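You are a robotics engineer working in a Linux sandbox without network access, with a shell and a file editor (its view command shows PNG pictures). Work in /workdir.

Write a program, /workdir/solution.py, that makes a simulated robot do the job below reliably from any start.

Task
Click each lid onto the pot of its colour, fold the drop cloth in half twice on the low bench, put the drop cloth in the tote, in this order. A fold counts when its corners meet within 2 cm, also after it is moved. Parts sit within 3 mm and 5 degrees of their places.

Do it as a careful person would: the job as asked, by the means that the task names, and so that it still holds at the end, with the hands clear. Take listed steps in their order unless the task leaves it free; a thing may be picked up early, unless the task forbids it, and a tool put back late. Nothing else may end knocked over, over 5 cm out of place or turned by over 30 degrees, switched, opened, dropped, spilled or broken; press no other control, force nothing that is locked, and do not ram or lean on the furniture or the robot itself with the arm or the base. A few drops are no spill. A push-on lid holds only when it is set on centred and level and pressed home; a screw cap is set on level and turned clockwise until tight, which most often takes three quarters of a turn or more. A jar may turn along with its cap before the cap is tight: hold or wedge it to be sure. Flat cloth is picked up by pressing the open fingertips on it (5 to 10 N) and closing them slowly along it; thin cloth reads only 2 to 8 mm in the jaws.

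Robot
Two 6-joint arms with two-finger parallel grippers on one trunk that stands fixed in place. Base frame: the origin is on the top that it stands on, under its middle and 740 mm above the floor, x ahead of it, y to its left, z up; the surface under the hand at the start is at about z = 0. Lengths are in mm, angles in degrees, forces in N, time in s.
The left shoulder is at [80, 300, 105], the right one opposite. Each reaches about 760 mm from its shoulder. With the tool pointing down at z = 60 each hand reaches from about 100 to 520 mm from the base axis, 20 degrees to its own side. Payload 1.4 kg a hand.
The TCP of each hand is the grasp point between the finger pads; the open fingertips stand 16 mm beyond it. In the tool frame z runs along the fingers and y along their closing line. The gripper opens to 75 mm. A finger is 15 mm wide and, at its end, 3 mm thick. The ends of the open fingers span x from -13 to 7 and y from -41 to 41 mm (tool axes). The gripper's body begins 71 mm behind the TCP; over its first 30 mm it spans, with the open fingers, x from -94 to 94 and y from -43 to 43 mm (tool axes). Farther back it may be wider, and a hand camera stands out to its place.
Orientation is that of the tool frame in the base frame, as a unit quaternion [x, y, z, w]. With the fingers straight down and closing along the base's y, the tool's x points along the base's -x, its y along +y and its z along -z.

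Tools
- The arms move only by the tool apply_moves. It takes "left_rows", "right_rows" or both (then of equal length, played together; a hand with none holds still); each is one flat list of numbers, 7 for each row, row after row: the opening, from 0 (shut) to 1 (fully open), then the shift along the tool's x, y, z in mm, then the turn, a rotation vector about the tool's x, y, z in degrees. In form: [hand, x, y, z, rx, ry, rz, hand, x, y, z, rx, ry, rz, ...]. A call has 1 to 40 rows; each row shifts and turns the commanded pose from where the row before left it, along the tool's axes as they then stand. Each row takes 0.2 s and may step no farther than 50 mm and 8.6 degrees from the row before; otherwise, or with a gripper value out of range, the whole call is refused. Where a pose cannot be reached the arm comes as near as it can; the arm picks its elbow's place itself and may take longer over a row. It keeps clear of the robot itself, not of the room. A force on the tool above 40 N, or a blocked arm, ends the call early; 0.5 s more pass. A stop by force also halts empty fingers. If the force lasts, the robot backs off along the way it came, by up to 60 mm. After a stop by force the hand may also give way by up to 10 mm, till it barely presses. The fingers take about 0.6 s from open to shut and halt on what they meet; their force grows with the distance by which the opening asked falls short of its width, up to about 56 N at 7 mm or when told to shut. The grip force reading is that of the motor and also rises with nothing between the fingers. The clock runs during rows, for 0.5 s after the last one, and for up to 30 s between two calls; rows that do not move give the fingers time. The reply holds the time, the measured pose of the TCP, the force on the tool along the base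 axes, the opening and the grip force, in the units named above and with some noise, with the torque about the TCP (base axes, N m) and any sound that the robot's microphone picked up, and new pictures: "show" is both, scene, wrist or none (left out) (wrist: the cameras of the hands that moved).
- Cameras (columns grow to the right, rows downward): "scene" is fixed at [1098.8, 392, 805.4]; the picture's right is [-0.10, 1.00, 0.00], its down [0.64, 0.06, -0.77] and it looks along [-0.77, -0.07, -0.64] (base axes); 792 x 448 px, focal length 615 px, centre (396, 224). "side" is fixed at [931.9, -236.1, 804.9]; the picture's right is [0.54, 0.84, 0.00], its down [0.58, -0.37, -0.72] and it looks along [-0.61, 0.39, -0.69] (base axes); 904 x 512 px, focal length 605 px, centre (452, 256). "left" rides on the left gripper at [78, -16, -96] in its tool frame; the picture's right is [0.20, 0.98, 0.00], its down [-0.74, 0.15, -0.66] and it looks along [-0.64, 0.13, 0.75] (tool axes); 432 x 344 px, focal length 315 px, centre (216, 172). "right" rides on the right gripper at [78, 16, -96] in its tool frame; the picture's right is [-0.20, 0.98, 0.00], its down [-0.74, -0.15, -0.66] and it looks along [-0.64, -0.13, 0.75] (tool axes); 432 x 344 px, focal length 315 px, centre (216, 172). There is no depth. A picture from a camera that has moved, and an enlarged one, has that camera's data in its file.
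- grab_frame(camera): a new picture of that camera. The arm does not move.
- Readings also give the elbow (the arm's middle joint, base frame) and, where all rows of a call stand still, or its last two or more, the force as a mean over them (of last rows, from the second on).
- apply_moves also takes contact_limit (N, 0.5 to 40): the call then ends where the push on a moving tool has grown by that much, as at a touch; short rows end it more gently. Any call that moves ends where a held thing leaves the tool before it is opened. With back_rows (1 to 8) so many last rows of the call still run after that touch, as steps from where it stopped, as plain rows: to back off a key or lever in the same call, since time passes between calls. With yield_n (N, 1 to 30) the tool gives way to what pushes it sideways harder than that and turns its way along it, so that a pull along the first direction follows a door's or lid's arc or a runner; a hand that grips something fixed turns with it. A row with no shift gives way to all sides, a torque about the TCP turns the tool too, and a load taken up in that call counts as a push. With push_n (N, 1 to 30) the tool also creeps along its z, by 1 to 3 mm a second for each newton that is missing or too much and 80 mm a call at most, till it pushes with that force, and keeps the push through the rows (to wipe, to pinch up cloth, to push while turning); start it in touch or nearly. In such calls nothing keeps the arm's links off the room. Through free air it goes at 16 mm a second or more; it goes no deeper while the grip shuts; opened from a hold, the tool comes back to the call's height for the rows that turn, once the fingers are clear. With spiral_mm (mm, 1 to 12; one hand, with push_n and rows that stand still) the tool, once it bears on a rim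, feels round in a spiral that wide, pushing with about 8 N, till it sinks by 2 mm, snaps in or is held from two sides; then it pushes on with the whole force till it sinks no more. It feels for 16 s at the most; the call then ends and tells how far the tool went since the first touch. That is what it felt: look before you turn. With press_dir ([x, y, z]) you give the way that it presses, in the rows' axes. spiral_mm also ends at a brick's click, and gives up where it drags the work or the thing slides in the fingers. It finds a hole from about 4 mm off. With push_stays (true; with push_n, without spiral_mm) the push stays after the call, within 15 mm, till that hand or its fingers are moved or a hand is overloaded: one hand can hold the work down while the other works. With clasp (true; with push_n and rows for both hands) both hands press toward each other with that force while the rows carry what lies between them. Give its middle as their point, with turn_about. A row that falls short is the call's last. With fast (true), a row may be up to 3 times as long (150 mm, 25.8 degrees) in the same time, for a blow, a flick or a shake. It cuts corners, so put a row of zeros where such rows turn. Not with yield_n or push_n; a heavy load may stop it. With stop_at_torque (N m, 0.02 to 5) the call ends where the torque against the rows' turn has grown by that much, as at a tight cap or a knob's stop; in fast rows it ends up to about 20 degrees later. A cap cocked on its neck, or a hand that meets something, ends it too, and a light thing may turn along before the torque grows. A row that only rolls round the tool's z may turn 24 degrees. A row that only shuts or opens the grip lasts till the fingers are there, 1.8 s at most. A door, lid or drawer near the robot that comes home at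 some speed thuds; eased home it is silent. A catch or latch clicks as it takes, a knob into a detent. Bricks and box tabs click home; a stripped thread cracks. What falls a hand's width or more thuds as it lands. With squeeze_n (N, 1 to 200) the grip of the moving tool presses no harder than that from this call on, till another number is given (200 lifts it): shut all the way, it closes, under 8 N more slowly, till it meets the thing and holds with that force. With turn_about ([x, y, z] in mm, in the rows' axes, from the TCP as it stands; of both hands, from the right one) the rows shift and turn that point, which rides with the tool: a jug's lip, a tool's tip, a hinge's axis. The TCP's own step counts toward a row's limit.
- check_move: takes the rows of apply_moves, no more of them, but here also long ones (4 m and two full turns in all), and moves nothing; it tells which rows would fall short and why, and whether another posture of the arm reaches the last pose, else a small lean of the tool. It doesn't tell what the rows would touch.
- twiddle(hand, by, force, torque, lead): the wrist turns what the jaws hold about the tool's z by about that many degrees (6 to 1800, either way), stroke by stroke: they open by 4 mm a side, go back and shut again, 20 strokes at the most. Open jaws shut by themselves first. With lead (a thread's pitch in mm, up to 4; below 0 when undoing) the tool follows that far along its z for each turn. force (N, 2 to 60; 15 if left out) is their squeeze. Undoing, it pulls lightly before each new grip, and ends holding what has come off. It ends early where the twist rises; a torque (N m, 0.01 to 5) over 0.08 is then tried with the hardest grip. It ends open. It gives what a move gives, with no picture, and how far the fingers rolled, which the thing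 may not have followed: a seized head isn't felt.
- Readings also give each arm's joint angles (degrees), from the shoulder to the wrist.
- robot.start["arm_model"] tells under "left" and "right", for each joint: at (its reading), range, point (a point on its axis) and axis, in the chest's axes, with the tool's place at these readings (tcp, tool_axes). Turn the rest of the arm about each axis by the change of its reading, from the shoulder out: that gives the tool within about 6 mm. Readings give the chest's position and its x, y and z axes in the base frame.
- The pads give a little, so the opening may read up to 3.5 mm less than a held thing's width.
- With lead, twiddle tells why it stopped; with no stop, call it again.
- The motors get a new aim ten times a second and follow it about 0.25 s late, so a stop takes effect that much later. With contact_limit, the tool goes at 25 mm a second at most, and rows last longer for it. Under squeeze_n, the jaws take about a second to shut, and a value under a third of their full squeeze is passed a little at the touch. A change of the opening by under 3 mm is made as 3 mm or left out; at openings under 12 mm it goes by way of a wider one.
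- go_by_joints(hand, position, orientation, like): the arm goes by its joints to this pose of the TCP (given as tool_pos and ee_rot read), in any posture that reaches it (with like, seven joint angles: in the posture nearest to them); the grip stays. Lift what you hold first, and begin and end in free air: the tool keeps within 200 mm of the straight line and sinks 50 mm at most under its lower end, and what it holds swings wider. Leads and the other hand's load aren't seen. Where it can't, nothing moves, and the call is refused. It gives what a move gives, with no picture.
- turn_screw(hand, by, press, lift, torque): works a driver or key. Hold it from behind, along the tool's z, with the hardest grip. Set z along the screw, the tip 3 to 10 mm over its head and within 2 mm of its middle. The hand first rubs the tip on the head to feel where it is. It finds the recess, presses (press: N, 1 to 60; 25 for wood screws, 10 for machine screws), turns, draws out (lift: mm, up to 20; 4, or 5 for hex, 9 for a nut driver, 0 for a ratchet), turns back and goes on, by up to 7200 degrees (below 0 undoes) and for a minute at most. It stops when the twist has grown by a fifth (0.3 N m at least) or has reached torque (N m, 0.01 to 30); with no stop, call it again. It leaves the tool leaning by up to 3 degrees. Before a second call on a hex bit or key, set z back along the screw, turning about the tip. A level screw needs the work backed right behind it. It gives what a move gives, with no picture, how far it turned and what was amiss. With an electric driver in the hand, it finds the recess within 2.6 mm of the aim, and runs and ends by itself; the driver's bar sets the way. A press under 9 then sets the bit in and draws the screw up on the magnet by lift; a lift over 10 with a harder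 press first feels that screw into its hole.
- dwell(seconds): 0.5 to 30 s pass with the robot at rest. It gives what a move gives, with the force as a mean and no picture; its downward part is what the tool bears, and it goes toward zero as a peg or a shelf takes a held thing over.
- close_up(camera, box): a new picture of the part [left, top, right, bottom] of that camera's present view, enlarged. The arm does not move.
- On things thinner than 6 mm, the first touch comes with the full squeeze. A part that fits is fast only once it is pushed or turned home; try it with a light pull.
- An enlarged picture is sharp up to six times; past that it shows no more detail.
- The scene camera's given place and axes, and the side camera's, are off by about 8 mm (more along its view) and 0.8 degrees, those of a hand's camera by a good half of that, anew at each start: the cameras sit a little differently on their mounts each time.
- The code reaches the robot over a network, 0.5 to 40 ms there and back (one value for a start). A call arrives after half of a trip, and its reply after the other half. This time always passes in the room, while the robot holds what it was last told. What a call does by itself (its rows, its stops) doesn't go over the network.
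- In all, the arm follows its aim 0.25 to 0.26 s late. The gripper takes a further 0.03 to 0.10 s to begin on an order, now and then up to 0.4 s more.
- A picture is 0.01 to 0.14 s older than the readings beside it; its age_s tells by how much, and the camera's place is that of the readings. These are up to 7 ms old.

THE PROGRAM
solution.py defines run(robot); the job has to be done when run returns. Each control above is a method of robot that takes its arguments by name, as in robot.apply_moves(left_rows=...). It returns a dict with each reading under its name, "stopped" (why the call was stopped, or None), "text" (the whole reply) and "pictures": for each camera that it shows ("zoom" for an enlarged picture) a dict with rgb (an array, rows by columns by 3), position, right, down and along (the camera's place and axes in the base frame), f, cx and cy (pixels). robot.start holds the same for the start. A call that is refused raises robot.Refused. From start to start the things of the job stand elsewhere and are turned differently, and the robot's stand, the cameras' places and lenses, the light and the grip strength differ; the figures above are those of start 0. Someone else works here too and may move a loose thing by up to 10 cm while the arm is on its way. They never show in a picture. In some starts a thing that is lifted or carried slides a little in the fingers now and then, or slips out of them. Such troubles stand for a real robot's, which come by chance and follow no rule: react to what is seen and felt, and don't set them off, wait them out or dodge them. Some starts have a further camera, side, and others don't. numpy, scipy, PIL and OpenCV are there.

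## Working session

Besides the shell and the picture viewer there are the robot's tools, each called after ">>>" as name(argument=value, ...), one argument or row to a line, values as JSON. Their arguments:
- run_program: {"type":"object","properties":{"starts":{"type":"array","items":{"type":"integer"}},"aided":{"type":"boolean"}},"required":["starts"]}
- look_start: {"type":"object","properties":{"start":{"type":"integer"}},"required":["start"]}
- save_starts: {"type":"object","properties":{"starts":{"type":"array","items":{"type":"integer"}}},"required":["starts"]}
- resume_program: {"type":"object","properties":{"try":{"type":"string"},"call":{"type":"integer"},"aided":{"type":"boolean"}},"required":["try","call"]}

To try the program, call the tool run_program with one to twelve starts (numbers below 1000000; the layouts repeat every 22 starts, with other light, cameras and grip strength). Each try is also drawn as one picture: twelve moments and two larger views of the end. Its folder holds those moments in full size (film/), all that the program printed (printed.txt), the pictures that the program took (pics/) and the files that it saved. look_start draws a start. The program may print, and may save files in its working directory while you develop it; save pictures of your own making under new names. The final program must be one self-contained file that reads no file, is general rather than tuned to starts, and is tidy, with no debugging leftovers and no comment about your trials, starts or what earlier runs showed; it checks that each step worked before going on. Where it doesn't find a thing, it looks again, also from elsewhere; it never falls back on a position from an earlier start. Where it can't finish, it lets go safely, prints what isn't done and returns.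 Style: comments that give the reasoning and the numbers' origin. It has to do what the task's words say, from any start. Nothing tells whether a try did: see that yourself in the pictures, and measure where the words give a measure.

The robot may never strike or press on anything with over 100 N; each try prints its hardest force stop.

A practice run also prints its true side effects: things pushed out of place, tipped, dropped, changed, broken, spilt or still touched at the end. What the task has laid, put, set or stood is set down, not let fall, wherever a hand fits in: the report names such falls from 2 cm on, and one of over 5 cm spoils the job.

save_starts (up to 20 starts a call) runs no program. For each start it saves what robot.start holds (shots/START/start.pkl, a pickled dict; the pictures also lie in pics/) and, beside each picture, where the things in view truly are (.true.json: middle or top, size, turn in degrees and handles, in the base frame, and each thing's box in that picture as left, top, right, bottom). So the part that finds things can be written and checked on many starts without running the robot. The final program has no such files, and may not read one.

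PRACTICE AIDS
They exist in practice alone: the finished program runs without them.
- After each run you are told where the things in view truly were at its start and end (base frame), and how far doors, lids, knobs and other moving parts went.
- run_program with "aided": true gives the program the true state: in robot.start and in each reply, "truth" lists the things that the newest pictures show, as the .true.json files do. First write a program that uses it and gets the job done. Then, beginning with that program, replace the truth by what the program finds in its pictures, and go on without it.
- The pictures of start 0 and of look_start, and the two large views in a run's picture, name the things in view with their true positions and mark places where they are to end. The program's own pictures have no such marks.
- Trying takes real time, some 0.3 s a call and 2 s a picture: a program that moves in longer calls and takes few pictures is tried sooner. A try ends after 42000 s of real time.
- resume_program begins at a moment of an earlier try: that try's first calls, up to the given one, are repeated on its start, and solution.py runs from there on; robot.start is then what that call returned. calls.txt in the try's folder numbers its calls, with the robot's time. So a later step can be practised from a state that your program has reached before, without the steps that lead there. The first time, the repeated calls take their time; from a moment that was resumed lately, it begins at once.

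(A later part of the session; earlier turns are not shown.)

View /workdir/view/a.png

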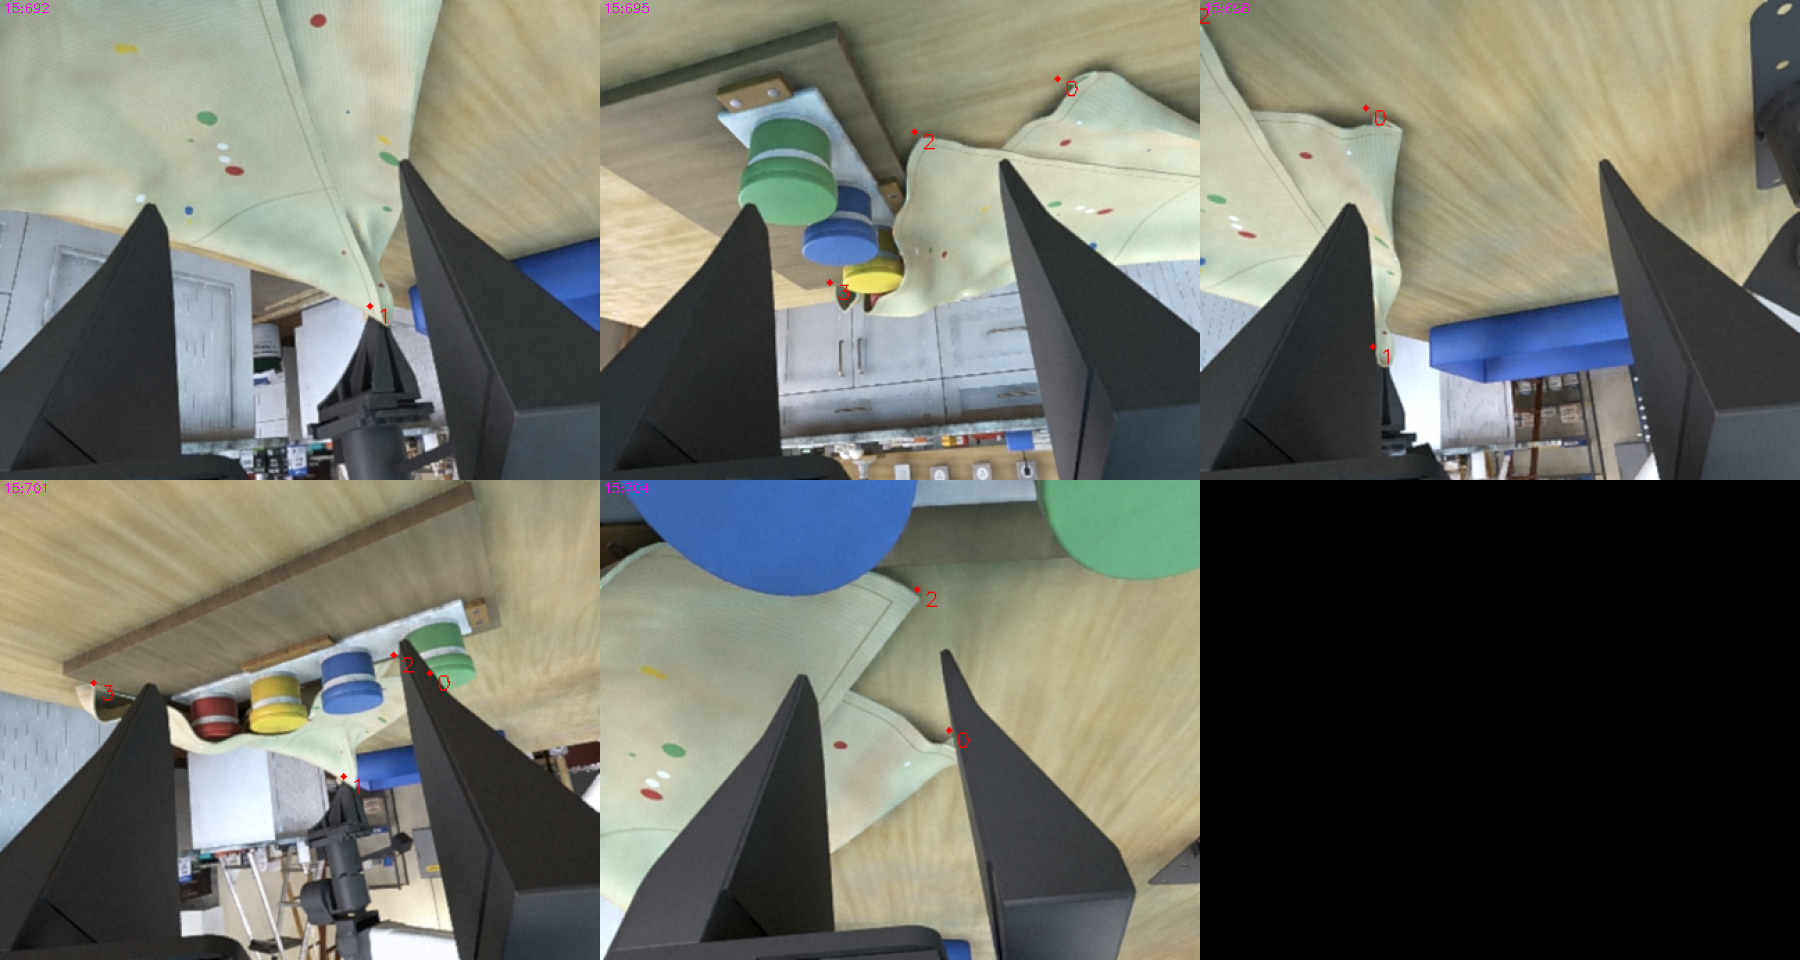

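```bash
cd /workdir/dev; sed -i 's/^    low=np.argsort/    if not S: print("none",pat);continue\n    low=np.argsort/' /tmp/t.py; python3 /tmp/t.py; ls ../runs/085_start10
```

```text
none 085_start10
none 085_start5
none 085_start5
none 085_start10
calls.txt
film.png
lids.pkl
nipped.pkl
notes.txt
once.pkl
printed.txt
replies.pkl
short.pkl
solution.py
```

View /workdir/view/a.png

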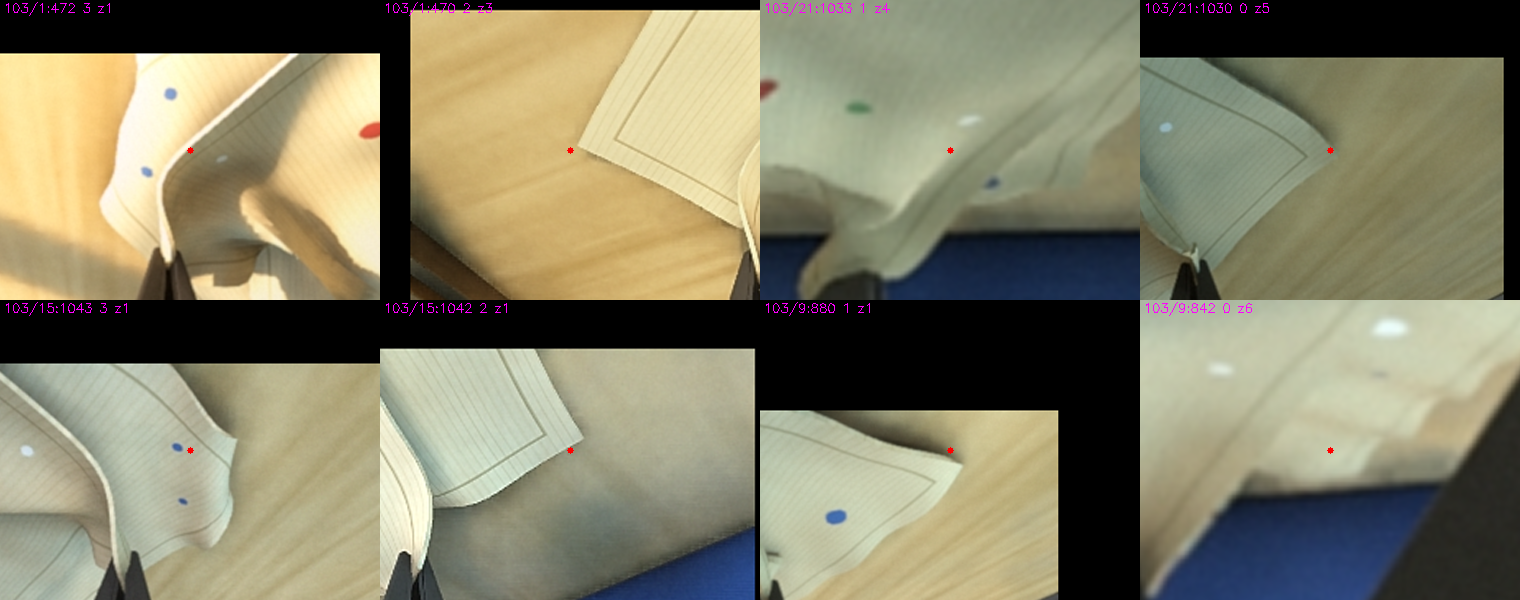

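```bash
cd /workdir; python3 dev/ov.py 085 | cut -c1-700 | sed 's/no corner of the cloth lies flat/NOC/g'; sh dev/f.sh 085_start10 745 880 210 | grep "pinch\|# shut\|## \(span\|half\|put\)"; echo;  sh dev/f.sh 085_start5 500 700 210 | grep "pinch\|# shut\|## \(span\|half\|put\)"
```

```text
== 085_start0 111 span 530 l2r r0N|141 span 329 l1F r0N|178 span 582 l2F r0N|209 span 334 l2F r3F|268 span 346 l2N r3N|303 span 587 l1N r3N|336 span 345 l2F r3N|383 span 588 l1F r3N|413 span 317 l1F r0F|450@751 !! the cloth was not carried through: stopped in row 9 (righ|489 span 579 l1F r3N|520 span 319 l1F r0F|578 span 323 l1N r0N|613 span 596 l2N r0N|643 span 324 l1F r0N|679 span 587 l2F r0N|703@1181 !! NOC
== 085_start1 117 span 470 l0r r2r|149 span 285 l0r r1F|191 span 557 l0r r2F|215@385 !! NOC|244 span 472 l0r r2F|284 span 318 l3F r2F|301 put|332 nipped l0F r1F|354 placed l0F r1F|358 folded|369 patted|398 side 231 l3r r3r|401 dragged l3r r3r|407 creep l3r r3r|412 creep l3r r3r|417 creep l3r r3r|425 placed l3r r3r|432 folded|441 patted|459 scooped l3r|462 stow 1 l3r|465 stow 2 l3r|468 stow 3 l3r|471 stow 4 l1r|474 stow 5 l3r|477 stow 6 l3r|488 stowed
== 085_start10 118 span 402 l2N r0r|145@235 !! NOC|180 span 597 l2N r0N|212 span 354 l2N r3F|237@394 !! NOC|271 span 563 l2N r0r|303 span 360 l2N r3F|339 span 495 l2N r0F|342@580 !! the cloth was not carried through: stopped in row 15 (rig|411 span 550 l1r r3N|441 span 312 l1r r0F|486 span 591 l1r r3F|520 span 329 l2F r3F|581 put|608 nipped l1F r0F|751 span 333 l1F r0N|788 span 594 l2F r0N|819 span 339 l2F r3F|837 put|865 nipped l1F r0F|883 placed l1F r0F|887 folded|898 patted|917@1514 !! the cloth lies out of the left hand's reach
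== 085_start12 109 span 593 l2N r0r|158 span 425 l3N r0r|185@305 !! NOC|255 span 445 l0r r2r|297 span 424 l1N r2r|321@518 !! NOC|386 span 569 l3N r1r|417 span 329 l0F r1r|444@722 !! NOC|509 span 513 l3N r1N|540 span 325 l0F r1N|580 span 573 l3F r1N|612 span 336 l3F r2F|629 put|668 nipped l0F r1F|690 placed l3F r1F|694 folded|705 patted|733 side 234 l2r r2r|736 dragged l2r r2r|742 creep l2r r2r|747 creep l2r r2r|752 creep l2r r2r|759 placed l2r r2r|766 folded|775 patted|793 scooped l2r|796 stow 1 l2r|799 stow 2 l2r|802 stow 3 l2r|805 stow 4 l1r|808 stow 5 l1r|811 stow 6 l0r|816 drawn l0r|821 drawn l0r|828 s
== 085_start13 113 span 412 l0r r2r|158 span 494 l1N r2r|203 span 481 l0N r2r|227@375 !! NOC|302 span 462 l2r r0r|333 span 358 l3F r0r|357@582 !! NOC|434 span 373 l0r r2r|482 span 530 l0N r2r|512 span 238 l3F r2r|551 span 526 l0F r2r|582 span 329 l0F r1F|599 put|627 nipped l3F r2F|648 placed l3F r2F|652 folded|663 patted|694 side 241 l1r r2r|697 dragged l1r r2r|703 creep l1r r2r|708 creep l1r r2r|713 creep l1r r2r|720 placed l1r r2r|727 folded|736 patted|757 scooped l2r|760 stow 1 l2r|763 stow 2 l2r|766 stow 3 l2r|769 stow 4 l0r|772 stow 5 l2r|775 stow 6 l2r|786 stowed
== 085_start14 112 span 438 l0r r2r|144 span 320 l0r r1F|168@298 !! NOC|229 span 579 l0r r2N|259 span 298 l0r r1F|300 span 574 l0r r2F|331 span 333 l3F r2F|367 put|395 nipped l0F r1F|417 placed l3F r1F|421 folded|432 patted|462 side 227 l3r r0r|465 dragged l3r r0r|471 creep l3r r0r|476 creep l3r r0r|481 creep l3r r0r|490 placed l3r r0r|499 folded|508 patted|526 scooped l3r|529 stow 1 l3r|532 stow 2 l3r|535 stow 3 l3r|538 stow 4 l3r|541 stow 5 l3r|544 stow 6 l3r|555 stowed
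== 085_start15 137 span 542 l2r r0r|167 span 322 l1F r0r|214 span 583 l2F r0r|244 span 333 l2F r3F|279 put|307 nipped l1F r0F|327 placed l1F r0F|331 folded|342 patted|383 side 233 l3r r0r|386 dragged l3r r0r|392 creep l3r r0r|397 creep l3r r0r|402 creep l3r r0r|409 placed l3r r0r|416 folded|425 patted|446 scooped l0r|449 stow 1 l0r|452 stow 2 l0r|455 stow 3 l0r|458 stow 4 l0r|461 stow 5 l0r|464 stow 6 l0r|475 stowed
== 085_start19 120 span 502 l0r r2N|151 span 334 l3F r2N|186 span 587 l0F r2N|216 span 324 l0F r1F|233 put|260 nipped l3F r2F|280 placed l3F r2F|284 folded|295 patted|322 side 221 l1r r2r|325 dragged l1r r2r|331 creep l1r r2r|336 creep l1r r2r|341 creep l1r r1r|348 placed l1r r1r|355 folded|364 patted|383 scooped l1r|386 stow 1 l1r|389 stow 2 l1r|392 stow 3 l1r|395 stow 4 l1r|398 stow 5 l1r|401 stow 6 l1r|412 stowed
== 085_start3 142 span 459 l0r r2N|172 span 304 l3F r2N|210 span 585 l0F r2N|242 span 331 l0F r1F|259 put|287 nipped l3F r2F|307 placed l3F r2F|311 folded|322 patted|355 placed l2r|399@620 !! a corner of the cloth is not to be had|454 span 503 l0N r2N|500 span 464 l1N r2N|524@814 !! NOC|566 span 554 l0r r2N|598 span 303 l3F r2N|634 span 589 l0F r2N|664 span 331 l0F r1F|744 put|772 nipped l3F r2F|796 placed l3F r2F|800 folded|811 patted|841 side 228 l1r r1r|844 dragged l1r r1r|850 creep l1r r1r|855 creep l1r r1r|860 creep l1r r1r|869 placed l1r r1r|876 folded|885 patted|926 scooped l1r|929 stow 1 l1r|932 stow 2 l1r|935 stow 3 l1r|938 stow 4 l3r|941 stow 5 l3r|944 
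== 085_start5 123 span 572 l2N r0r|153 span 320 l2N r3F|177@311 !! NOC|212 span 570 l2N r0r|244 span 345 l2N r3F|279 span 583 l2N r0F|310 span 315 l1F r0F|337 put|365 nipped l2F r3F|508 span 325 l2N r3F|549 span 592 l2N r0F|580 span 317 l1F r0F|617 put|647 nipped l2F r3F|673 placed l2F r3F|677 folded|688 patted|710 placed r1r|740 side 187 l2r r1r|743 dragged l2r r1r|749 creep l2r r2r|754 creep l2r r2r|759 creep l1r r1r|768 placed l1r r1r|775 folded|784 patted|802 scooped l1r|805 stow 1 l1r|808 stow 2 l1r|811 stow 3 l1r|814 stow 4 l1r|817 stow 5 l2r|820 stow 6 l1r|831 stowed
== 085_start6 114 span 518 l0r r2r|157 span 401 l0r r3N|181@301 !! NOC|241 span 532 l3r r1N|269 span 246 l3r r2F|318 span 501 l3r r1N|362 span 421 l3r r0N|386@630 !! NOC|447 span 485 l2r r0N|491 span 477 l2r r1N|515@834 !! NOC|596 span 325 l0r r3r|620@993 !! NOC|688 span 450 l3r r0N|732 span 437 l3r r1N|759@1210 !! NOC
== 085_start7 124 span 393 l0N r2r|168 span 424 l1N r2r|192@338 !! NOC|260 span 461 l1r r2r|305 span 462 l0N r2r|332@565 !! NOC|408 span 574 l1r r3N|449 span 337 l2F r3N|486 span 594 l1F r3N|516 span 332 l1F r0F|533 put|564 nipped l2F r3F|584 placed l1F r3F|588 folded|599 patted|628 side 232 l3r r3r|631 dragged l3r r0r|637 creep l3r r0r|642 creep l3r r0r|647 creep l3r r0r|654 placed l3r r0r|661 folded|670 patted|687 scooped l0r|690 stow 1 l0r|693 stow 2 l0r|696 stow 3 l0r|699 stow 4 l0r|702 stow 5 l2r|705 stow 6 l2r|710 drawn l2r|715 drawn l2r|722 stowed
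751: ## span 333 t=1247 [[382,-273,544],[379,-3,534],[451,35,72],[462,-290,100]] [('l',1,4,1.9,'F'),('r',0,7,1.5,'N')]
766: pinch left ([292.4 -15. ] in -35 angle 94 straight 0.93 hems [3. 3.]) yaw 51.07 lean 5.00
788: ## span 594 t=1310 [[382,-504,546],[272,-333,302],[369,54,551],[265,-146,294]] [('l',2,16,1.7,'F'),('r',0,7,1.7,'N')]
803: pinch right ([ 274.9 -223.7] in 6 angle 90 straight 1.00 hems [3. 3.]) yaw -85.68 lean 10.00
819: ## span 339 t=1365 [[442,-352,70],[470,-5,76],[372,3,534],[373,-295,544]] [('l',2,16,1.7,'F'),('r',3,9,1.9,'F')]
827: ## half t=1379 [[408,-373,1],[257,-62,1],[486,49,242],[619,-219,253]] [('l',2,21,1.7,'F'),('r',3,9,1.7,'F')]
837: ## put t=1398 [[408,-373,1],[258,-61,1],[409,16,17],[570,-287,5]] []
849: pinch left ([251.8 -61.4] in -20 hems [3. 3.]) yaw -109.84 lean 10.00
858: pinch right ([ 395. -370.2] in 71 hems [3. 3.]) yaw -17.12 lean 25.00
874: ## half t=1455 [[622,-217,254],[491,45,234],[264,-1,1],[398,-326,3]] [('l',1,4,1.9,'F'),('r',0,11,1.5,'F')]

508: ## span 325 t=871 [[405,-311,68],[461,19,96],[357,10,552],[367,-298,549]] [('l',2,26,1.6,'N'),('r',3,18,1.6,'F')]
523: pinch right ([294.4 -31.9] in 60 angle 93 straight 1.00 hems [3. 3.]) yaw -30.39 lean 5.00
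549: ## span 592 t=939 [[392,-547,555],[322,-366,294],[351,11,540],[345,-202,279]] [('l',2,28,1.6,'N'),('r',0,11,1.3,'F')]
564: pinch left Blunt([360.9 14.3] in -21 angle 87 straight 0.96 hems [3. 3.]) yaw 63.30 lean 5.00
580: ## span 317 t=994 [[391,-286,550],[371,-3,540],[470,75,110],[414,-271,71]] [('l',1,8,1.9,'F'),('r',0,9,1.3,'F')]
588: ## half t=1008 [[627,-200,243],[494,56,233],[304,16,1],[392,-316,6]] [('l',1,8,1.9,'F'),('r',0,6,1.3,'F')]
607: ## half t=1046 [[636,-218,244],[507,39,233],[271,29,1],[382,-307,6]] [('l',1,10,1.9,'F'),('r',0,5,1.3,'F')]
617: ## put t=1065 [[521,-245,4],[400,46,14],[271,29,1],[384,-307,6]] []
629: pinch left ([271. 23.5] in -27 hems [3. 3.]) yaw -122.50 lean 10.00
639: pinch right ([ 367.7 -294.6] in 61 hems [3. 3.]) yaw -27.33 lean 10.00
656: ## half t=1123 [[384,-340,5],[280,-40,1],[485,67,241],[617,-197,256]] [('l',2,11,1.6,'F'),('r',3,13,1.6,'F')]
698: pinch right ([244.2 -6.7] in -30 hems [1.2 2. ]) yaw 68.77 lean 10.00
```

```bash
cd /workdir; wc -l src/*.py; cat src/h_spread.py
```

```text
   335 src/a_core.py
   309 src/b_motion.py
   383 src/c_sight.py
   401 src/d_survey.py
   329 src/e_lids.py
   227 src/f_hands.py
   239 src/g_chart.py
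   547 src/h_spread.py
   499 src/i_fold.py
   151 src/j_stow.py
    39 src/z_run.py
  3459 total


# ----------------------------------------------------------------------------
# Spreading the crumpled cloth: getting the two corners of a short edge in hand
# ----------------------------------------------------------------------------

LENGTH, WIDTH = 500.0, 350.0  # the cloth's sides
LAYER = 2.7  # what a layer of it adds to a loose stack
LONG, SHORT = LENGTH - 20, WIDTH - 20  # what is left of them between two pinches
DIAGONAL = np.hypot(LONG, SHORT)
# A hanging corner tucks itself under unless it is dragged from its first touch: the hands go
# 1.6 times as far ahead as they sink. These are the ends of their way: ahead of where the corner
# comes to lie, and up from where it just touches the bench.
FLAP_WAY = ((-100, 32), (125, -108))
GENTLY = (3, 6)  # easing out over a whole swing of the cloth leaves it hanging still
ALOFT = 540.0  # held this high, a long edge hangs clear of the pots
# How a hand may face where only the hold matters.
ANY_SCOOP, ANY_NIP = {"spread": 45, "both_ways": True}, {"spread": 25, "both_ways": True}


class Pinch:
    """A way to pinch a corner. The middle of the open fingertips comes down at inset along its
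    bisector; let go, the corner comes to lie at held from them. Before the jaws shut, the outer
    fingertip alone may sweep inward."""

    def __init__(self, inset, opening, held, yaw=0.0, tilt=0.0, shift=0.0, sweep=0.0):
        self.inset, self.opening, self.held = inset, opening, held
        self.yaw, self.tilt, self.shift, self.sweep = yaw, tilt, shift, sweep

    def place(self, corner):
        return corner.place + self.inset * along(corner.inward) + self.shift

    def tilted(self, tool, corner):
        return from_rotvec(np.cross(along(corner.inward), UP) * self.tilt) @ tool


def scoop(inset, yaw=0.0):
    """The fingertips stand on the bench to both sides of the corner. That gets all that lies
    there, but can crush a single corner for good."""
    return Pinch(inset, 2 * inset + 17, inset, yaw)


def nip(layers, side, shift=0.0):
    """One fingertip stands on the cloth, 32 mm in and higher by its thickness; the other pushes
    the corner up to it. Such a corner drops flat again. On two layers the inner one has to
    stand still, or it would shift the top layer."""
    return Pinch(11.5, 41, 16 + 3 * layers, side * 90 * DEG, layers * 2 * DEG, shift, 28 * (layers - 1))


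class Hold:
    """How a hand has pinched a corner, relative to the corner's bisector. A pinch cannot turn
    over, so only one of the corner's edges can run to the other hand without a twist. The hold
    is fit if that one is known to be the short edge."""

    def __init__(self, arm, corner, pinch):
        self.neat, self.fit = corner.flat, False
        self.inset = np.array([pinch.held, (arm.tip - corner.place) @ along(corner.inward + np.pi / 2), 0])
        self.yaw = wrap(yaw_of(arm.pose[1]) - corner.inward)
        self.setbacks = 0


class Frames:
    """Places on the bench with a way ahead; across runs from the far arm's side to the near
    arm's. Indexing picks some of them."""

    def __init__(self, origin, yaw, side):
        self.origin, self.yaw, self.side = origin, yaw, side

    def __getitem__(self, index):
        return Frames(self.origin[index], self.yaw[index], self.side)

    def __call__(self, ahead, across=0.0, up=0.0):
        ahead, across, up = (np.asarray(length)[..., None] for length in (ahead, across, up))
        return (self.origin + ahead * along(self.yaw)
                + across * self.side * along(self.yaw + np.pi / 2) + up * UP)

    def measure(self, place):
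        """How far ahead and across a place lies."""
        return ((place - self.origin) @ turn(2, self.yaw))[:2] * [1, self.side]


def cheapest(frames, rough, finer, finest):
    """The frame with the least sum of three costs. Each thins out the field for the next,
    dearer one; the last takes it a thousand at a time."""
    total = rough(frames)
    frames, total = frames[np.isfinite(total)], total[np.isfinite(total)]
    total = total + finer(frames)
    order, least, best = np.argsort(total), np.inf, None
    for first in range(0, len(order), 1000):
        part = order[first:first + 1000]
        if total[part[0]] + 4 >= least:
            break
        costs = total[part] + finest(frames[part])
        if costs.min() < least:
            least, best = costs.min(), frames[part[costs.argmin()]]
    if not best:
        raise Trouble("the arms find no room for the cloth")
    note('frame', best.origin, best.yaw / DEG, 'cost', least)
    return best


def outermost(places, way):
    """The tip of a patch of cloth in this direction, taken as a corner."""
    tip = places[(places @ way).argmax()]
    near = places[norm(places - tip) < 35]
    return Corner(tip, heading(unit(near.mean(0) - tip) - 0.4 * way))


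class Spreader(Hands):
    # The cloth is worked on between board and tote. The arm next to that place is called the
    # near one; the far one only just gets there.
    @cached_property
    def middle(self):
        return at_height((self.board + self.tote.place) / 2, 0)

    @cached_property
    def near(self):
        return min(self.arms, key=lambda arm: norm(arm.base - self.middle))

    @property
    def far(self):
        return self.other(self.near)

    @property
    def stower(self):
        return min(self.arms, key=lambda arm: norm(arm.base - self.tote.place))

    def look_for_tote(self):
        """Looks where the tote was seen, or else over the whole bench."""
        for anew in (not self.tote, True):
            around = densest(self.fixed_shots(), ("blue",), 90) if anew else self.tote.place
            self.among([Layer(100)], lambda: self.park(square_round(around, 150, 100, 30)))
            if self.find_tote(around):
                return
        raise Trouble("the tote is not in sight")

    def frames(self, yaws, step=20.0):
        x, y, yaw = grid(np.arange(130, 620, step), self.middle[1] + np.arange(-400, 401, step),
                         yaws * DEG)
        return Frames(np.c_[x, y, 0 * x], yaw, self.near.side)

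    def chart(self, shot, centre, half=150, step=1.25, z=1.0):
        keep(self, shot)
        return Chart(shot, at_height(centre, 0), half, self.room, step,
                     z + Tote.FLOOR * self.stowed, self.stowed)

    def drapes(self, height):
        return [Layer(height)] + [Drape(arm.tip) for arm in self.arms if arm.hold]

    # -- taking hold and letting go -------------------------------------------

    def approach(self, arm, corner, pinch, **options):
        """Brings the open fingers over a corner. Gives their attitude and the close view."""
        place = pinch.place(corner)
        tool = self.plan_touch(arm, place, corner.inward + pinch.yaw, opening=pinch.opening, **options)
        self.set_jaws({arm: pinch.opening}, 2)
        hover = place + 42 * tool[:, 2] / tool[2, 2]  # back along the fingers, the corner stays in view
        self.among(self.drapes(35), lambda: self.travel(arm, arm.for_tip(hover, tool)))
        return tool, self.chart(self.hand_shot(arm), corner.place, 80, 0.75)

    def close_on(self, arm, corner, pinch, tool):
        note('pinch', arm.name, corner, 'yaw', yaw_of(tool) / DEG, 'lean', np.arccos(-tool[2, 2]) / DEG)
        place, tool = pinch.place(corner), pinch.tilted(tool, corner)
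        if (self.room_for_fingers(place, tool, arm.opening) > 8 and self.press_on(arm, place, tool, 7)
                and self.shut_on_cloth(arm, 7, pinch.sweep * along(corner.inward))):
            arm.hold = Hold(arm, corner, pinch)
            see(self, 'shut', arm, corner)
        else:
            self.let_go([arm])
        return arm.hold is not None

    def take_end(self, arm, end):
        """Pinches an end of the cloth, whatever its shape; after a miss, farther in."""
        if end.flat and self.try_corner(arm, end):
            return
        for deeper in (0, 25):
            tool, chart = self.approach(arm, end, scoop(20), **ANY_SCOOP)
            seen = self.find_end(chart, end.place, end.inward, 30)
            if seen and (seen.flat or not end.flat):
                end = seen
            if deeper:
                end = Corner(end.place + deeper * along(end.inward), end.inward)
            if self.close_on(arm, end, scoop(20), tool):
                return
        raise Trouble("the fingers missed the cloth")

    def try_corner(self, arm, corner):
        """Nips a corner if it looks right from close by too. Gives it, or None."""
        pinch = nip(1, self.near.side * (1 if arm is self.near else -1))
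        for _ in range(2):
            try:
                tool, chart = self.approach(arm, corner, pinch, **ANY_NIP)
            except Trouble as trouble:
                note('no approach', corner, trouble)
                return None
            corners = chart.corners(corner.place, 30, corner.inward, 32 * DEG)
            note('close', corners)
            close = next((c for c in corners if c.flat or c.square and corner.flat), None)
            close = close or corner.flat and chart.stack(corner, 25)
            if not close:
                return None
            corner = close
            if self.close_on(arm, corner, pinch, tool):
                arm.hold.neat = True
                return corner
        return None

    def take_corner(self, arm, places, wanted=None):
        """Looks at these places in turn, and pinches the first flat corner that is wanted, or
        else another."""
        def candidates():
            others = []
            for place in places:
                self.set_jaws({arm: JAW})
                shot = self.look_at(arm, place, heading(place - arm.base), self.drapes(70), 300)
                corners = self.chart(shot, place, 180).corners(place, 160, 0, np.pi) if shot else []
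                note('corners', arm.name, place, corners)
                for corner in corners:
                    if corner.likely and (not wanted or wanted(corner)):
                        yield corner
                    elif corner.likely:
                        others.append(corner)
            yield from sorted(others, key=lambda corner: not corner.flat)

        tried = []
        for corner in candidates():
            if all(norm(corner.place - old.place) > 25 or corner.flat > old.flat for old in tried):
                tried.append(corner)
                taken = self.try_corner(arm, corner)
                if taken:
                    return taken
        return None

    def let_go(self, arms, height=110):
        self.set_jaws({arm: 45 for arm in arms})
        for arm in arms:
            arm.hold, arm.dropped = None, arm.tip
        self.carry({arm: [arm.tip + 15 * UP, at_height(arm.tip, max(arm.tip[2] + 20, height))]
                    for arm in arms}, speed=120)

    def put_down(self, arm):
        """Lowers what this hand holds onto free bench, and lets go."""
        other = self.other(arm)
        if not other.hold:
            self.among(self.drapes(100), lambda: self.park(at_height(arm.tip, 0)[None], [other]))
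        places = self.frames(np.zeros(1)).origin
        cost = (norm(places - at_height(arm.tip, 0)) / 40
                + shortfall(self.room(places), 60 + arm.tip[2] / 4, 20) / 8)
        for up in (50, min(arm.tip[2], 450)):
            cost += self.strain_aloft(arm, places + up * UP)
        if other.hold:
            cost += shortfall(norm((places - other.tip)[:, :2]), 280, 0) / 10
        for _ in range(3):
            place = places[cost.argmin()]
            cost += 20 * (norm(places - place) < 80)
            if arm.opening < 0.4 or arm.tip[2] < 70 and self.room(arm.tip) > 0:
                break
            with suppress(Trouble):
                high = max(arm.tip[2], 110)
                self.carry({arm: [at_height(arm.tip, high), at_height(place, high), place + 50 * UP]})
        with suppress(Trouble):
            self.let_go([arm])

    def by_hold(self):
        """The arms, the one with the worse hold first. Of two rough holds the thinner is better."""
        return sorted(self.arms, key=lambda arm: (arm.hold.fit, arm.hold.neat, -arm.opening) if arm.hold else ())

    def regroup(self, last):
        """After a setback the better hold, if it is a true corner, is kept for the next attempt."""
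        for arm in self.arms:
            if arm.opening < 0.4:
                arm.hold = None
        for arm in (arm for arm in self.by_hold() if arm.hold):
            arm.hold.setbacks += 1
            if last or self.other(arm).hold or not arm.hold.neat or arm.hold.setbacks > 2:
                self.put_down(arm)

    # -- the cloth as it lies ---------------------------------------------------

    def find_cloth(self):
        """The places on the bench that the cloth covers."""
        field = square_round(self.middle, 300, 60, 0)
        self.among([Layer(100)], lambda: self.park(field[self.room(field) > 0]))
        shots = self.fixed_shots(box_corners(self.middle + 30 * UP, [300, 400, 30]))
        places = cloth_places([self.chart(shot, self.middle, 440, 3) for shot in shots])
        centre = places.mean(0) if len(places) > 200 else self.middle
        radial = heading(centre - self.near.base)
        self.set_jaws({self.near: JAW})
        shots += [self.look_at(self.near, centre, radial + off * DEG, [Layer(100)], 460)
                  for off in (-60, 60)]
        return cloth_places([self.chart(shot, centre, 340, 2.5) for shot in shots if shot])

    def ends_for(self, arm, places):
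        """The ends of this patch of cloth that the hand can take, the best first, with their
        costs. A thin end that sticks out is likely a single layer close to a corner."""
        centre, options = places.mean(0), []
        for way in RING[::2]:
            end = outermost(places, way)
            place = end.place + 20 * along(end.inward)
            # Behind the heap an end may be only its top; the end last held has led nowhere.
            cost = ((norm(places - end.place) < 70).sum() / 40 - norm(end.place - centre) / 20
                    + 3 * way @ unit(centre - arm.base) + shortfall(self.room(place), 40, 15)
                    + shortfall(norm(end.place - arm.dropped), 130, 0) / 3
                    + self.strain_at_bench(arm, place, end.inward, opening=60, **ANY_SCOOP)[0][0] / 4)
            options.append((cost, end))
        ends = []
        for cost, end in sorted(options, key=lambda option: option[0]):
            if cost < np.inf and all(norm(end.place - other.place) > 110 for _, other in ends):
                ends.append((cost, end))
        return ends

    def take_any_end(self):
        """A hand takes a flat corner, or else some end; the near hand if it can."""
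        places = self.find_cloth()
        if len(places) < 400:
            return self.take_out()
        for arm in sorted(self.arms, key=lambda arm: norm(arm.base - places.mean(0)) - 60 * (arm is self.near)):
            ends = [end for _, end in self.ends_for(arm, places)]
            if ends:
                self.among([Layer(100)], lambda: self.park(places[::200], [self.other(arm)]))
            if self.take_corner(arm, [end.place for end in ends[:4]]):
                return
            for end in ends[:3]:
                with suppress(Trouble):
                    return self.take_end(arm, self.look_for_end(arm, end, 40) or end)
        self.take_out()

    def take_out(self):
        """Lifts the cloth out of the tote, by the middle of what shows there."""
        arm, middle = self.stower, at_height(self.tote.place, 0)
        yaw, pinch = heading(middle - arm.base), Pinch(0, 60, 0, shift=(Tote.FLOOR + 3 * LAYER) * UP)
        self.stowed = True
        try:
            self.set_jaws({arm: JAW})
            shot = self.look_at(arm, middle, yaw, self.drapes(70), 380) or self.hand_shot(arm)
            chart = self.chart(shot, middle, 190, 3)
            depth = cv2.distanceTransform((chart.cloth > 0.5).astype(np.uint8), cv2.DIST_L2, 3)
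            if depth.max() * chart.step < 15:
                raise Trouble("no end of the cloth is to be had")
            spot = Corner(chart.places.reshape(-1, 3)[depth.argmax()], yaw)
            if not self.close_on(arm, spot, pinch, self.approach(arm, spot, pinch, **ANY_SCOOP)[0]):
                raise Trouble("the fingers missed the cloth")
        finally:
            self.stowed = False
        # Straight up and then a little toward the arm, the cloth does not draw the tote along.
        self.carry({arm: [at_height(arm.tip, 300), at_height(arm.tip - 40 * along(yaw), 500)]})

    def find_end(self, chart, near, inward, reach):
        """The cloth's end that points against this heading: a flat corner, or just its tip."""
        places = cloth_places([chart])
        places = places[norm(places - near) < reach + 35]
        if len(places) * chart.step ** 2 < 300:
            return None
        tip = outermost(places, -along(inward))
        flat = [c for c in chart.corners(tip.place, 100, inward, 96 * DEG) if c.flat]
        return min(flat, key=lambda corner: norm(corner.place - tip.place), default=tip)

    def look_for_end(self, arm, expected, reach):
        """Follows the cloth's end with the camera, till it is in the middle of the view."""
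        self.set_jaws({arm: JAW})
        end, place = None, expected.place
        for _ in range(3):
            shot = self.look_at(arm, place, expected.inward, self.drapes(60), 300)
            end = shot and self.find_end(self.chart(shot, place, 190), place, expected.inward, reach)
            if not end or norm(end.place - place) < 50 or norm(end.place - expected.place) > 150:
                break
            place = end.place
        return end

    # -- the tail: the lowest point of hanging cloth is at or near a corner -----

    def plan_tail(self, holder, taker, length):
        def lying(f):
            return sum(shortfall(self.room(f(ahead)), 80, least) for ahead, least
                       in ((-60, 10), (0, 45), (150, -20))) / 10

        def holding(f):
            return (self.strain_aloft(holder, f(-70, 0, length + 20))
                    + self.strain_aloft(holder, f(240, 0, length - 190))
                    + np.abs(wrap(f.yaw - heading(f(0) - taker.base))) / (15 * DEG)
                    + shortfall(-norm(f(0) - at_height(taker.base, 0)), -480, -580) / 10)

        def taking(f):
            return sum(self.strain_at_bench(taker, f(ahead), f.yaw)[0] for ahead in (-30, 60)) / 2

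        return cheapest(self.frames(np.arange(-90, 91, 15)), lying, holding, taking)

    def take_tail(self, holder):
        """Hangs the cloth from one hand and drags its tail onto the bench for the other. Gives
        about how much cloth is between them."""
        taker = self.other(holder)
        length = DIAGONAL - 40 if holder.hold.neat else 480 if holder.opening < 3.3 else 380
        for _ in range(3):
            frame = self.plan_tail(holder, taker, length)
            self.among(self.drapes(100), lambda: self.park(frame(0)[None], [taker]))
            self.carry({holder: [holder.tip + 50 * UP, frame(-70, 0, min(length + 100, 570))]}, speed=220)
            self.shake(np.cross(UP, unit(at_height(holder.tip - holder.base, 0))))
            self.carry({holder: [frame(-70, 0, length + 20)]}, rest=8)
            self.carry({holder: [frame(90, 0, length - 75), frame(240, 0, length - 190)]}, speed=130)
            end = self.look_for_end(taker, Corner(frame(0), frame.yaw), 150)
            # A tail that has not touched the bench shows beyond the hand, or not at all.
            ahead = (end.place - frame(0)) @ along(frame.yaw) if end else 170
            length = np.clip(length - min(ahead, 170), 280, DIAGONAL)
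            note('tail', frame(0), end, 'ahead', ahead, 'length', length)
            if ahead < 110:
                with suppress(Trouble):
                    self.take_end(taker, end)
                    return length
        raise Trouble("the cloth's tail is not to be had")

    # -- two hands ------------------------------------------------------------

    def stretch(self, least):
        """Takes the hands apart in the air till the cloth holds them back, and shakes it out.
        Gives their distance."""
        far, near = self.far, self.near
        # Between the arms, and ahead enough for both to be at ease.
        frame = Frames(np.array([380, near.side * (250 - least) / 3, ALOFT]), 0.0, near.side)
        goals = {far: frame(0), near: frame(0, least)}
        self.carry({arm: [arm.tip + 45 * UP * (arm.tip[2] < 400), goal] for arm, goal in goals.items()},
                   {arm: tool_axes(heading(goal - arm.base)) for arm, goal in goals.items()},
                   speed=200, rest=1)
        self.shake(along(0.0))
        span = norm(near.tip - far.tip)
        while span < DIAGONAL:
            self.carry({near: [near.tip + frame(0, 24) - frame(0)]}, speed=90, rest=1)
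            gain, span = norm(near.tip - far.tip) - span, norm(near.tip - far.tip)
            if gain < 13:
                break
        self.carry({near: [near.tip + frame(0, -50) - frame(0)]})
        self.shake(along(0.0))
        return span

    def shake(self, way):
        """Swings the cloth to and fro near its own pace of about once a second. That throws
        off a flap that hangs over the held edge."""
        beats, aims = np.array([1, 0, -1, 0] * 3 + [0] * 4), {}
        for arm in (arm for arm in self.arms if arm.hold):
            strokes = {0: np.zeros(6)}
            for beat in (1, -1):
                q = arm.q
                for reach in np.arange(1, 6) * 22:
                    farther = posture(arm, arm.tip + beat * reach * way, arm.pose[1], q)
                    if np.abs(farther - arm.q).max() > 28 * DEG or not self.is_free(arm, farther)[0]:
                        break
                    q = farther
                strokes[beat] = q - arm.q
            aims[arm] = [arm.aim + strokes[beat] for beat in beats]
            note('shake', arm.name, [int(norm(arm.forward(arm.q + strokes[b])[0] - arm.pose[0])) for b in (1, -1)])
        self.send(aims, fast=True)
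        if any(arm.opening < 0.4 for arm in aims):
            raise Trouble("the cloth has slipped out")

    def plan_flap(self, taker, holds, inward):
        """The origin is where the corner comes to lie; inward is its bisector in the frame."""
        def lying(f):
            clear = sum(shortfall(self.room(f(*at)), wanted, least) for at, wanted, least in (
                ((-90, 0), 40, 5), ((0, 0), 90, 45), ((80, -70), 40, -10), ((80, 70), 40, -10)))
            # Where it hangs at first, the cloth has to keep off the trunk and the arms' feet.
            line = np.linspace(*(across for across, _ in holds.values()), 3)
            return (clear + sum(shortfall(f(FLAP_WAY[0][0], at)[:, 0], 190, 110)
                                + shortfall(self.from_front(f(200, at)), 50, -np.inf) / 4 for at in line)) / 8

        def holding(f):
            return sum(self.strain_aloft(arm, f(ahead, across, max(up + rise, 50)))
                       for arm, (across, up) in holds.items() for ahead, rise in FLAP_WAY
                       ) + shortfall(-norm(f(0) - at_height(taker.base, 0)), -460, -580) / 12

        def taking(f):
            return sum(self.strain_at_bench(taker, f(*at), f.yaw + f.side * inward + np.pi / 2, 15, True, 41)[0]
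                       for at in ((-30, 0), (45, 40), (45, -40))) / 3

        return cheapest(self.frames(np.arange(-40, 41, 10)), lying, holding, taking)

    def way_to_rest(self, arm, frame, across):
        """Lays the hand's end of the cloth down beyond the flap, if need be on pots or tote."""
        ahead, share, up = grid(np.arange(120, 301, 20), [1, 0.85, 0.7, 0.55], [50, 105, 140])
        places = frame(ahead, share * across, up)
        cost = (self.strain_aloft(arm, places) + up / 30 + 10 * (1 - share)
                + np.abs(ahead - 110 - 0.5 * arm.tip[2]) / 25
                + shortfall(self.from_front(places), 60, -np.inf) / 8
                + np.where(up < 100, shortfall(self.room(places), 60, 30) / 8, 0))
        place = places[cost.argmin()]
        high = max(place[2], min(arm.tip[2], 105))
        stops = [at_height(place, high), place]
        return [at_height(arm.tip, high), *stops] if arm.tip[2] < high - 20 else stops

    def take_flap(self, taker, span):
        """One hand changes to the corner that a short edge joins to the other hand's. That corner
        is dragged onto the bench, where it lies flat. Raising the taker lifts the other corners
        off the bench, and brings the far hand nearer."""
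        keeper, way = self.other(taker), 1 if taker is self.near else -1
        angle = np.arccos(np.clip(SHORT / (span + 30), SHORT / DIAGONAL, 0.77))
        tilt, length = (8 if taker is self.near else 20) * DEG, SHORT - 25  # a round ridge
        # How far across and up from that corner each hand is.
        holds = {keeper: length * np.array([-way * np.cos(angle - tilt), np.sin(angle - tilt)])}
        holds[taker] = holds[keeper] + max(span - 25, 230) * np.array([way * np.cos(tilt), np.sin(tilt)])
        frame = self.plan_flap(taker, holds, way * (angle - tilt - 45 * DEG))
        (back, high), (ahead, low) = FLAP_WAY
        above = np.clip(ALOFT - max(up for _, up in holds.values()), high, high + 50)
        self.carry({arm: [frame(back, across, up + above)] for arm, (across, up) in holds.items()},
                   speed=200, rest=2, ease=GENTLY)
        self.carry({arm: [frame(back + 1, across, up + high), frame(ahead, across, max(up + low, 50))]
                    for arm, (across, up) in holds.items()}, speed=170)
        self.carry({arm: self.way_to_rest(arm, frame, across) for arm, (across, _) in holds.items()
                    if arm is taker or arm.tip[2] > 230})
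        see(self, 'flaps')
        self.let_go([taker])
        places = [frame(-25), frame(80, -70 * way), frame(0, 110 * way), frame(-90, -50 * way), frame(60, 210 * way)]
        if not self.take_corner(taker, places, lambda corner: (
                norm(corner.place - taker.dropped) > 110 and norm(corner.place - keeper.tip) < SHORT + 25)):
            raise Trouble("no corner of the cloth lies flat")

    def leave_hanging(self, arm):
        """Lowers this hand's end of the cloth toward where it will hang from the other, and lets go."""
        keeper = self.other(arm)
        if keeper.tip[2] < ALOFT - 60:
            self.stretch(250)
        way = arm.tip - keeper.tip
        self.carry({arm: [keeper.tip + 0.7 * way - min(0.7 * norm(way), 250) * UP]})
        self.let_go([arm])

    def take_short_edge(self):
        """From the cloth as it lies or is held to its hanging untwisted by a short edge. The hand
        with the worse hold goes by way of the tail to the other end of the better one's short
        edge. Its new hold is fit by that."""
        if not any(arm.hold for arm in self.arms):
            self.take_any_end()
            see(self, 'end')
        for _ in range(7):
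            worse, better = self.by_hold()
            if worse.hold and worse.hold.fit:
                return
            if worse.hold:
                self.leave_hanging(worse)
            least = np.clip(self.take_tail(better) - 130, 230, 450)
            see(self, 'tail %d' % least)
            span = self.stretch(least)
            see(self, 'span %d' % span)
            worse, better = self.by_hold()
            self.take_flap(worse, span)
            span = self.stretch(np.clip(norm(worse.tip - better.tip) - 50, 250, 420))
            worse.hold.fit = span < SHORT + 50
            if not SHORT - 25 < span < SHORT + 50:
                better.hold.fit = better.hold.neat = False
            see(self, 'span %d' % span)
        raise Trouble("the cloth does not open out")
```

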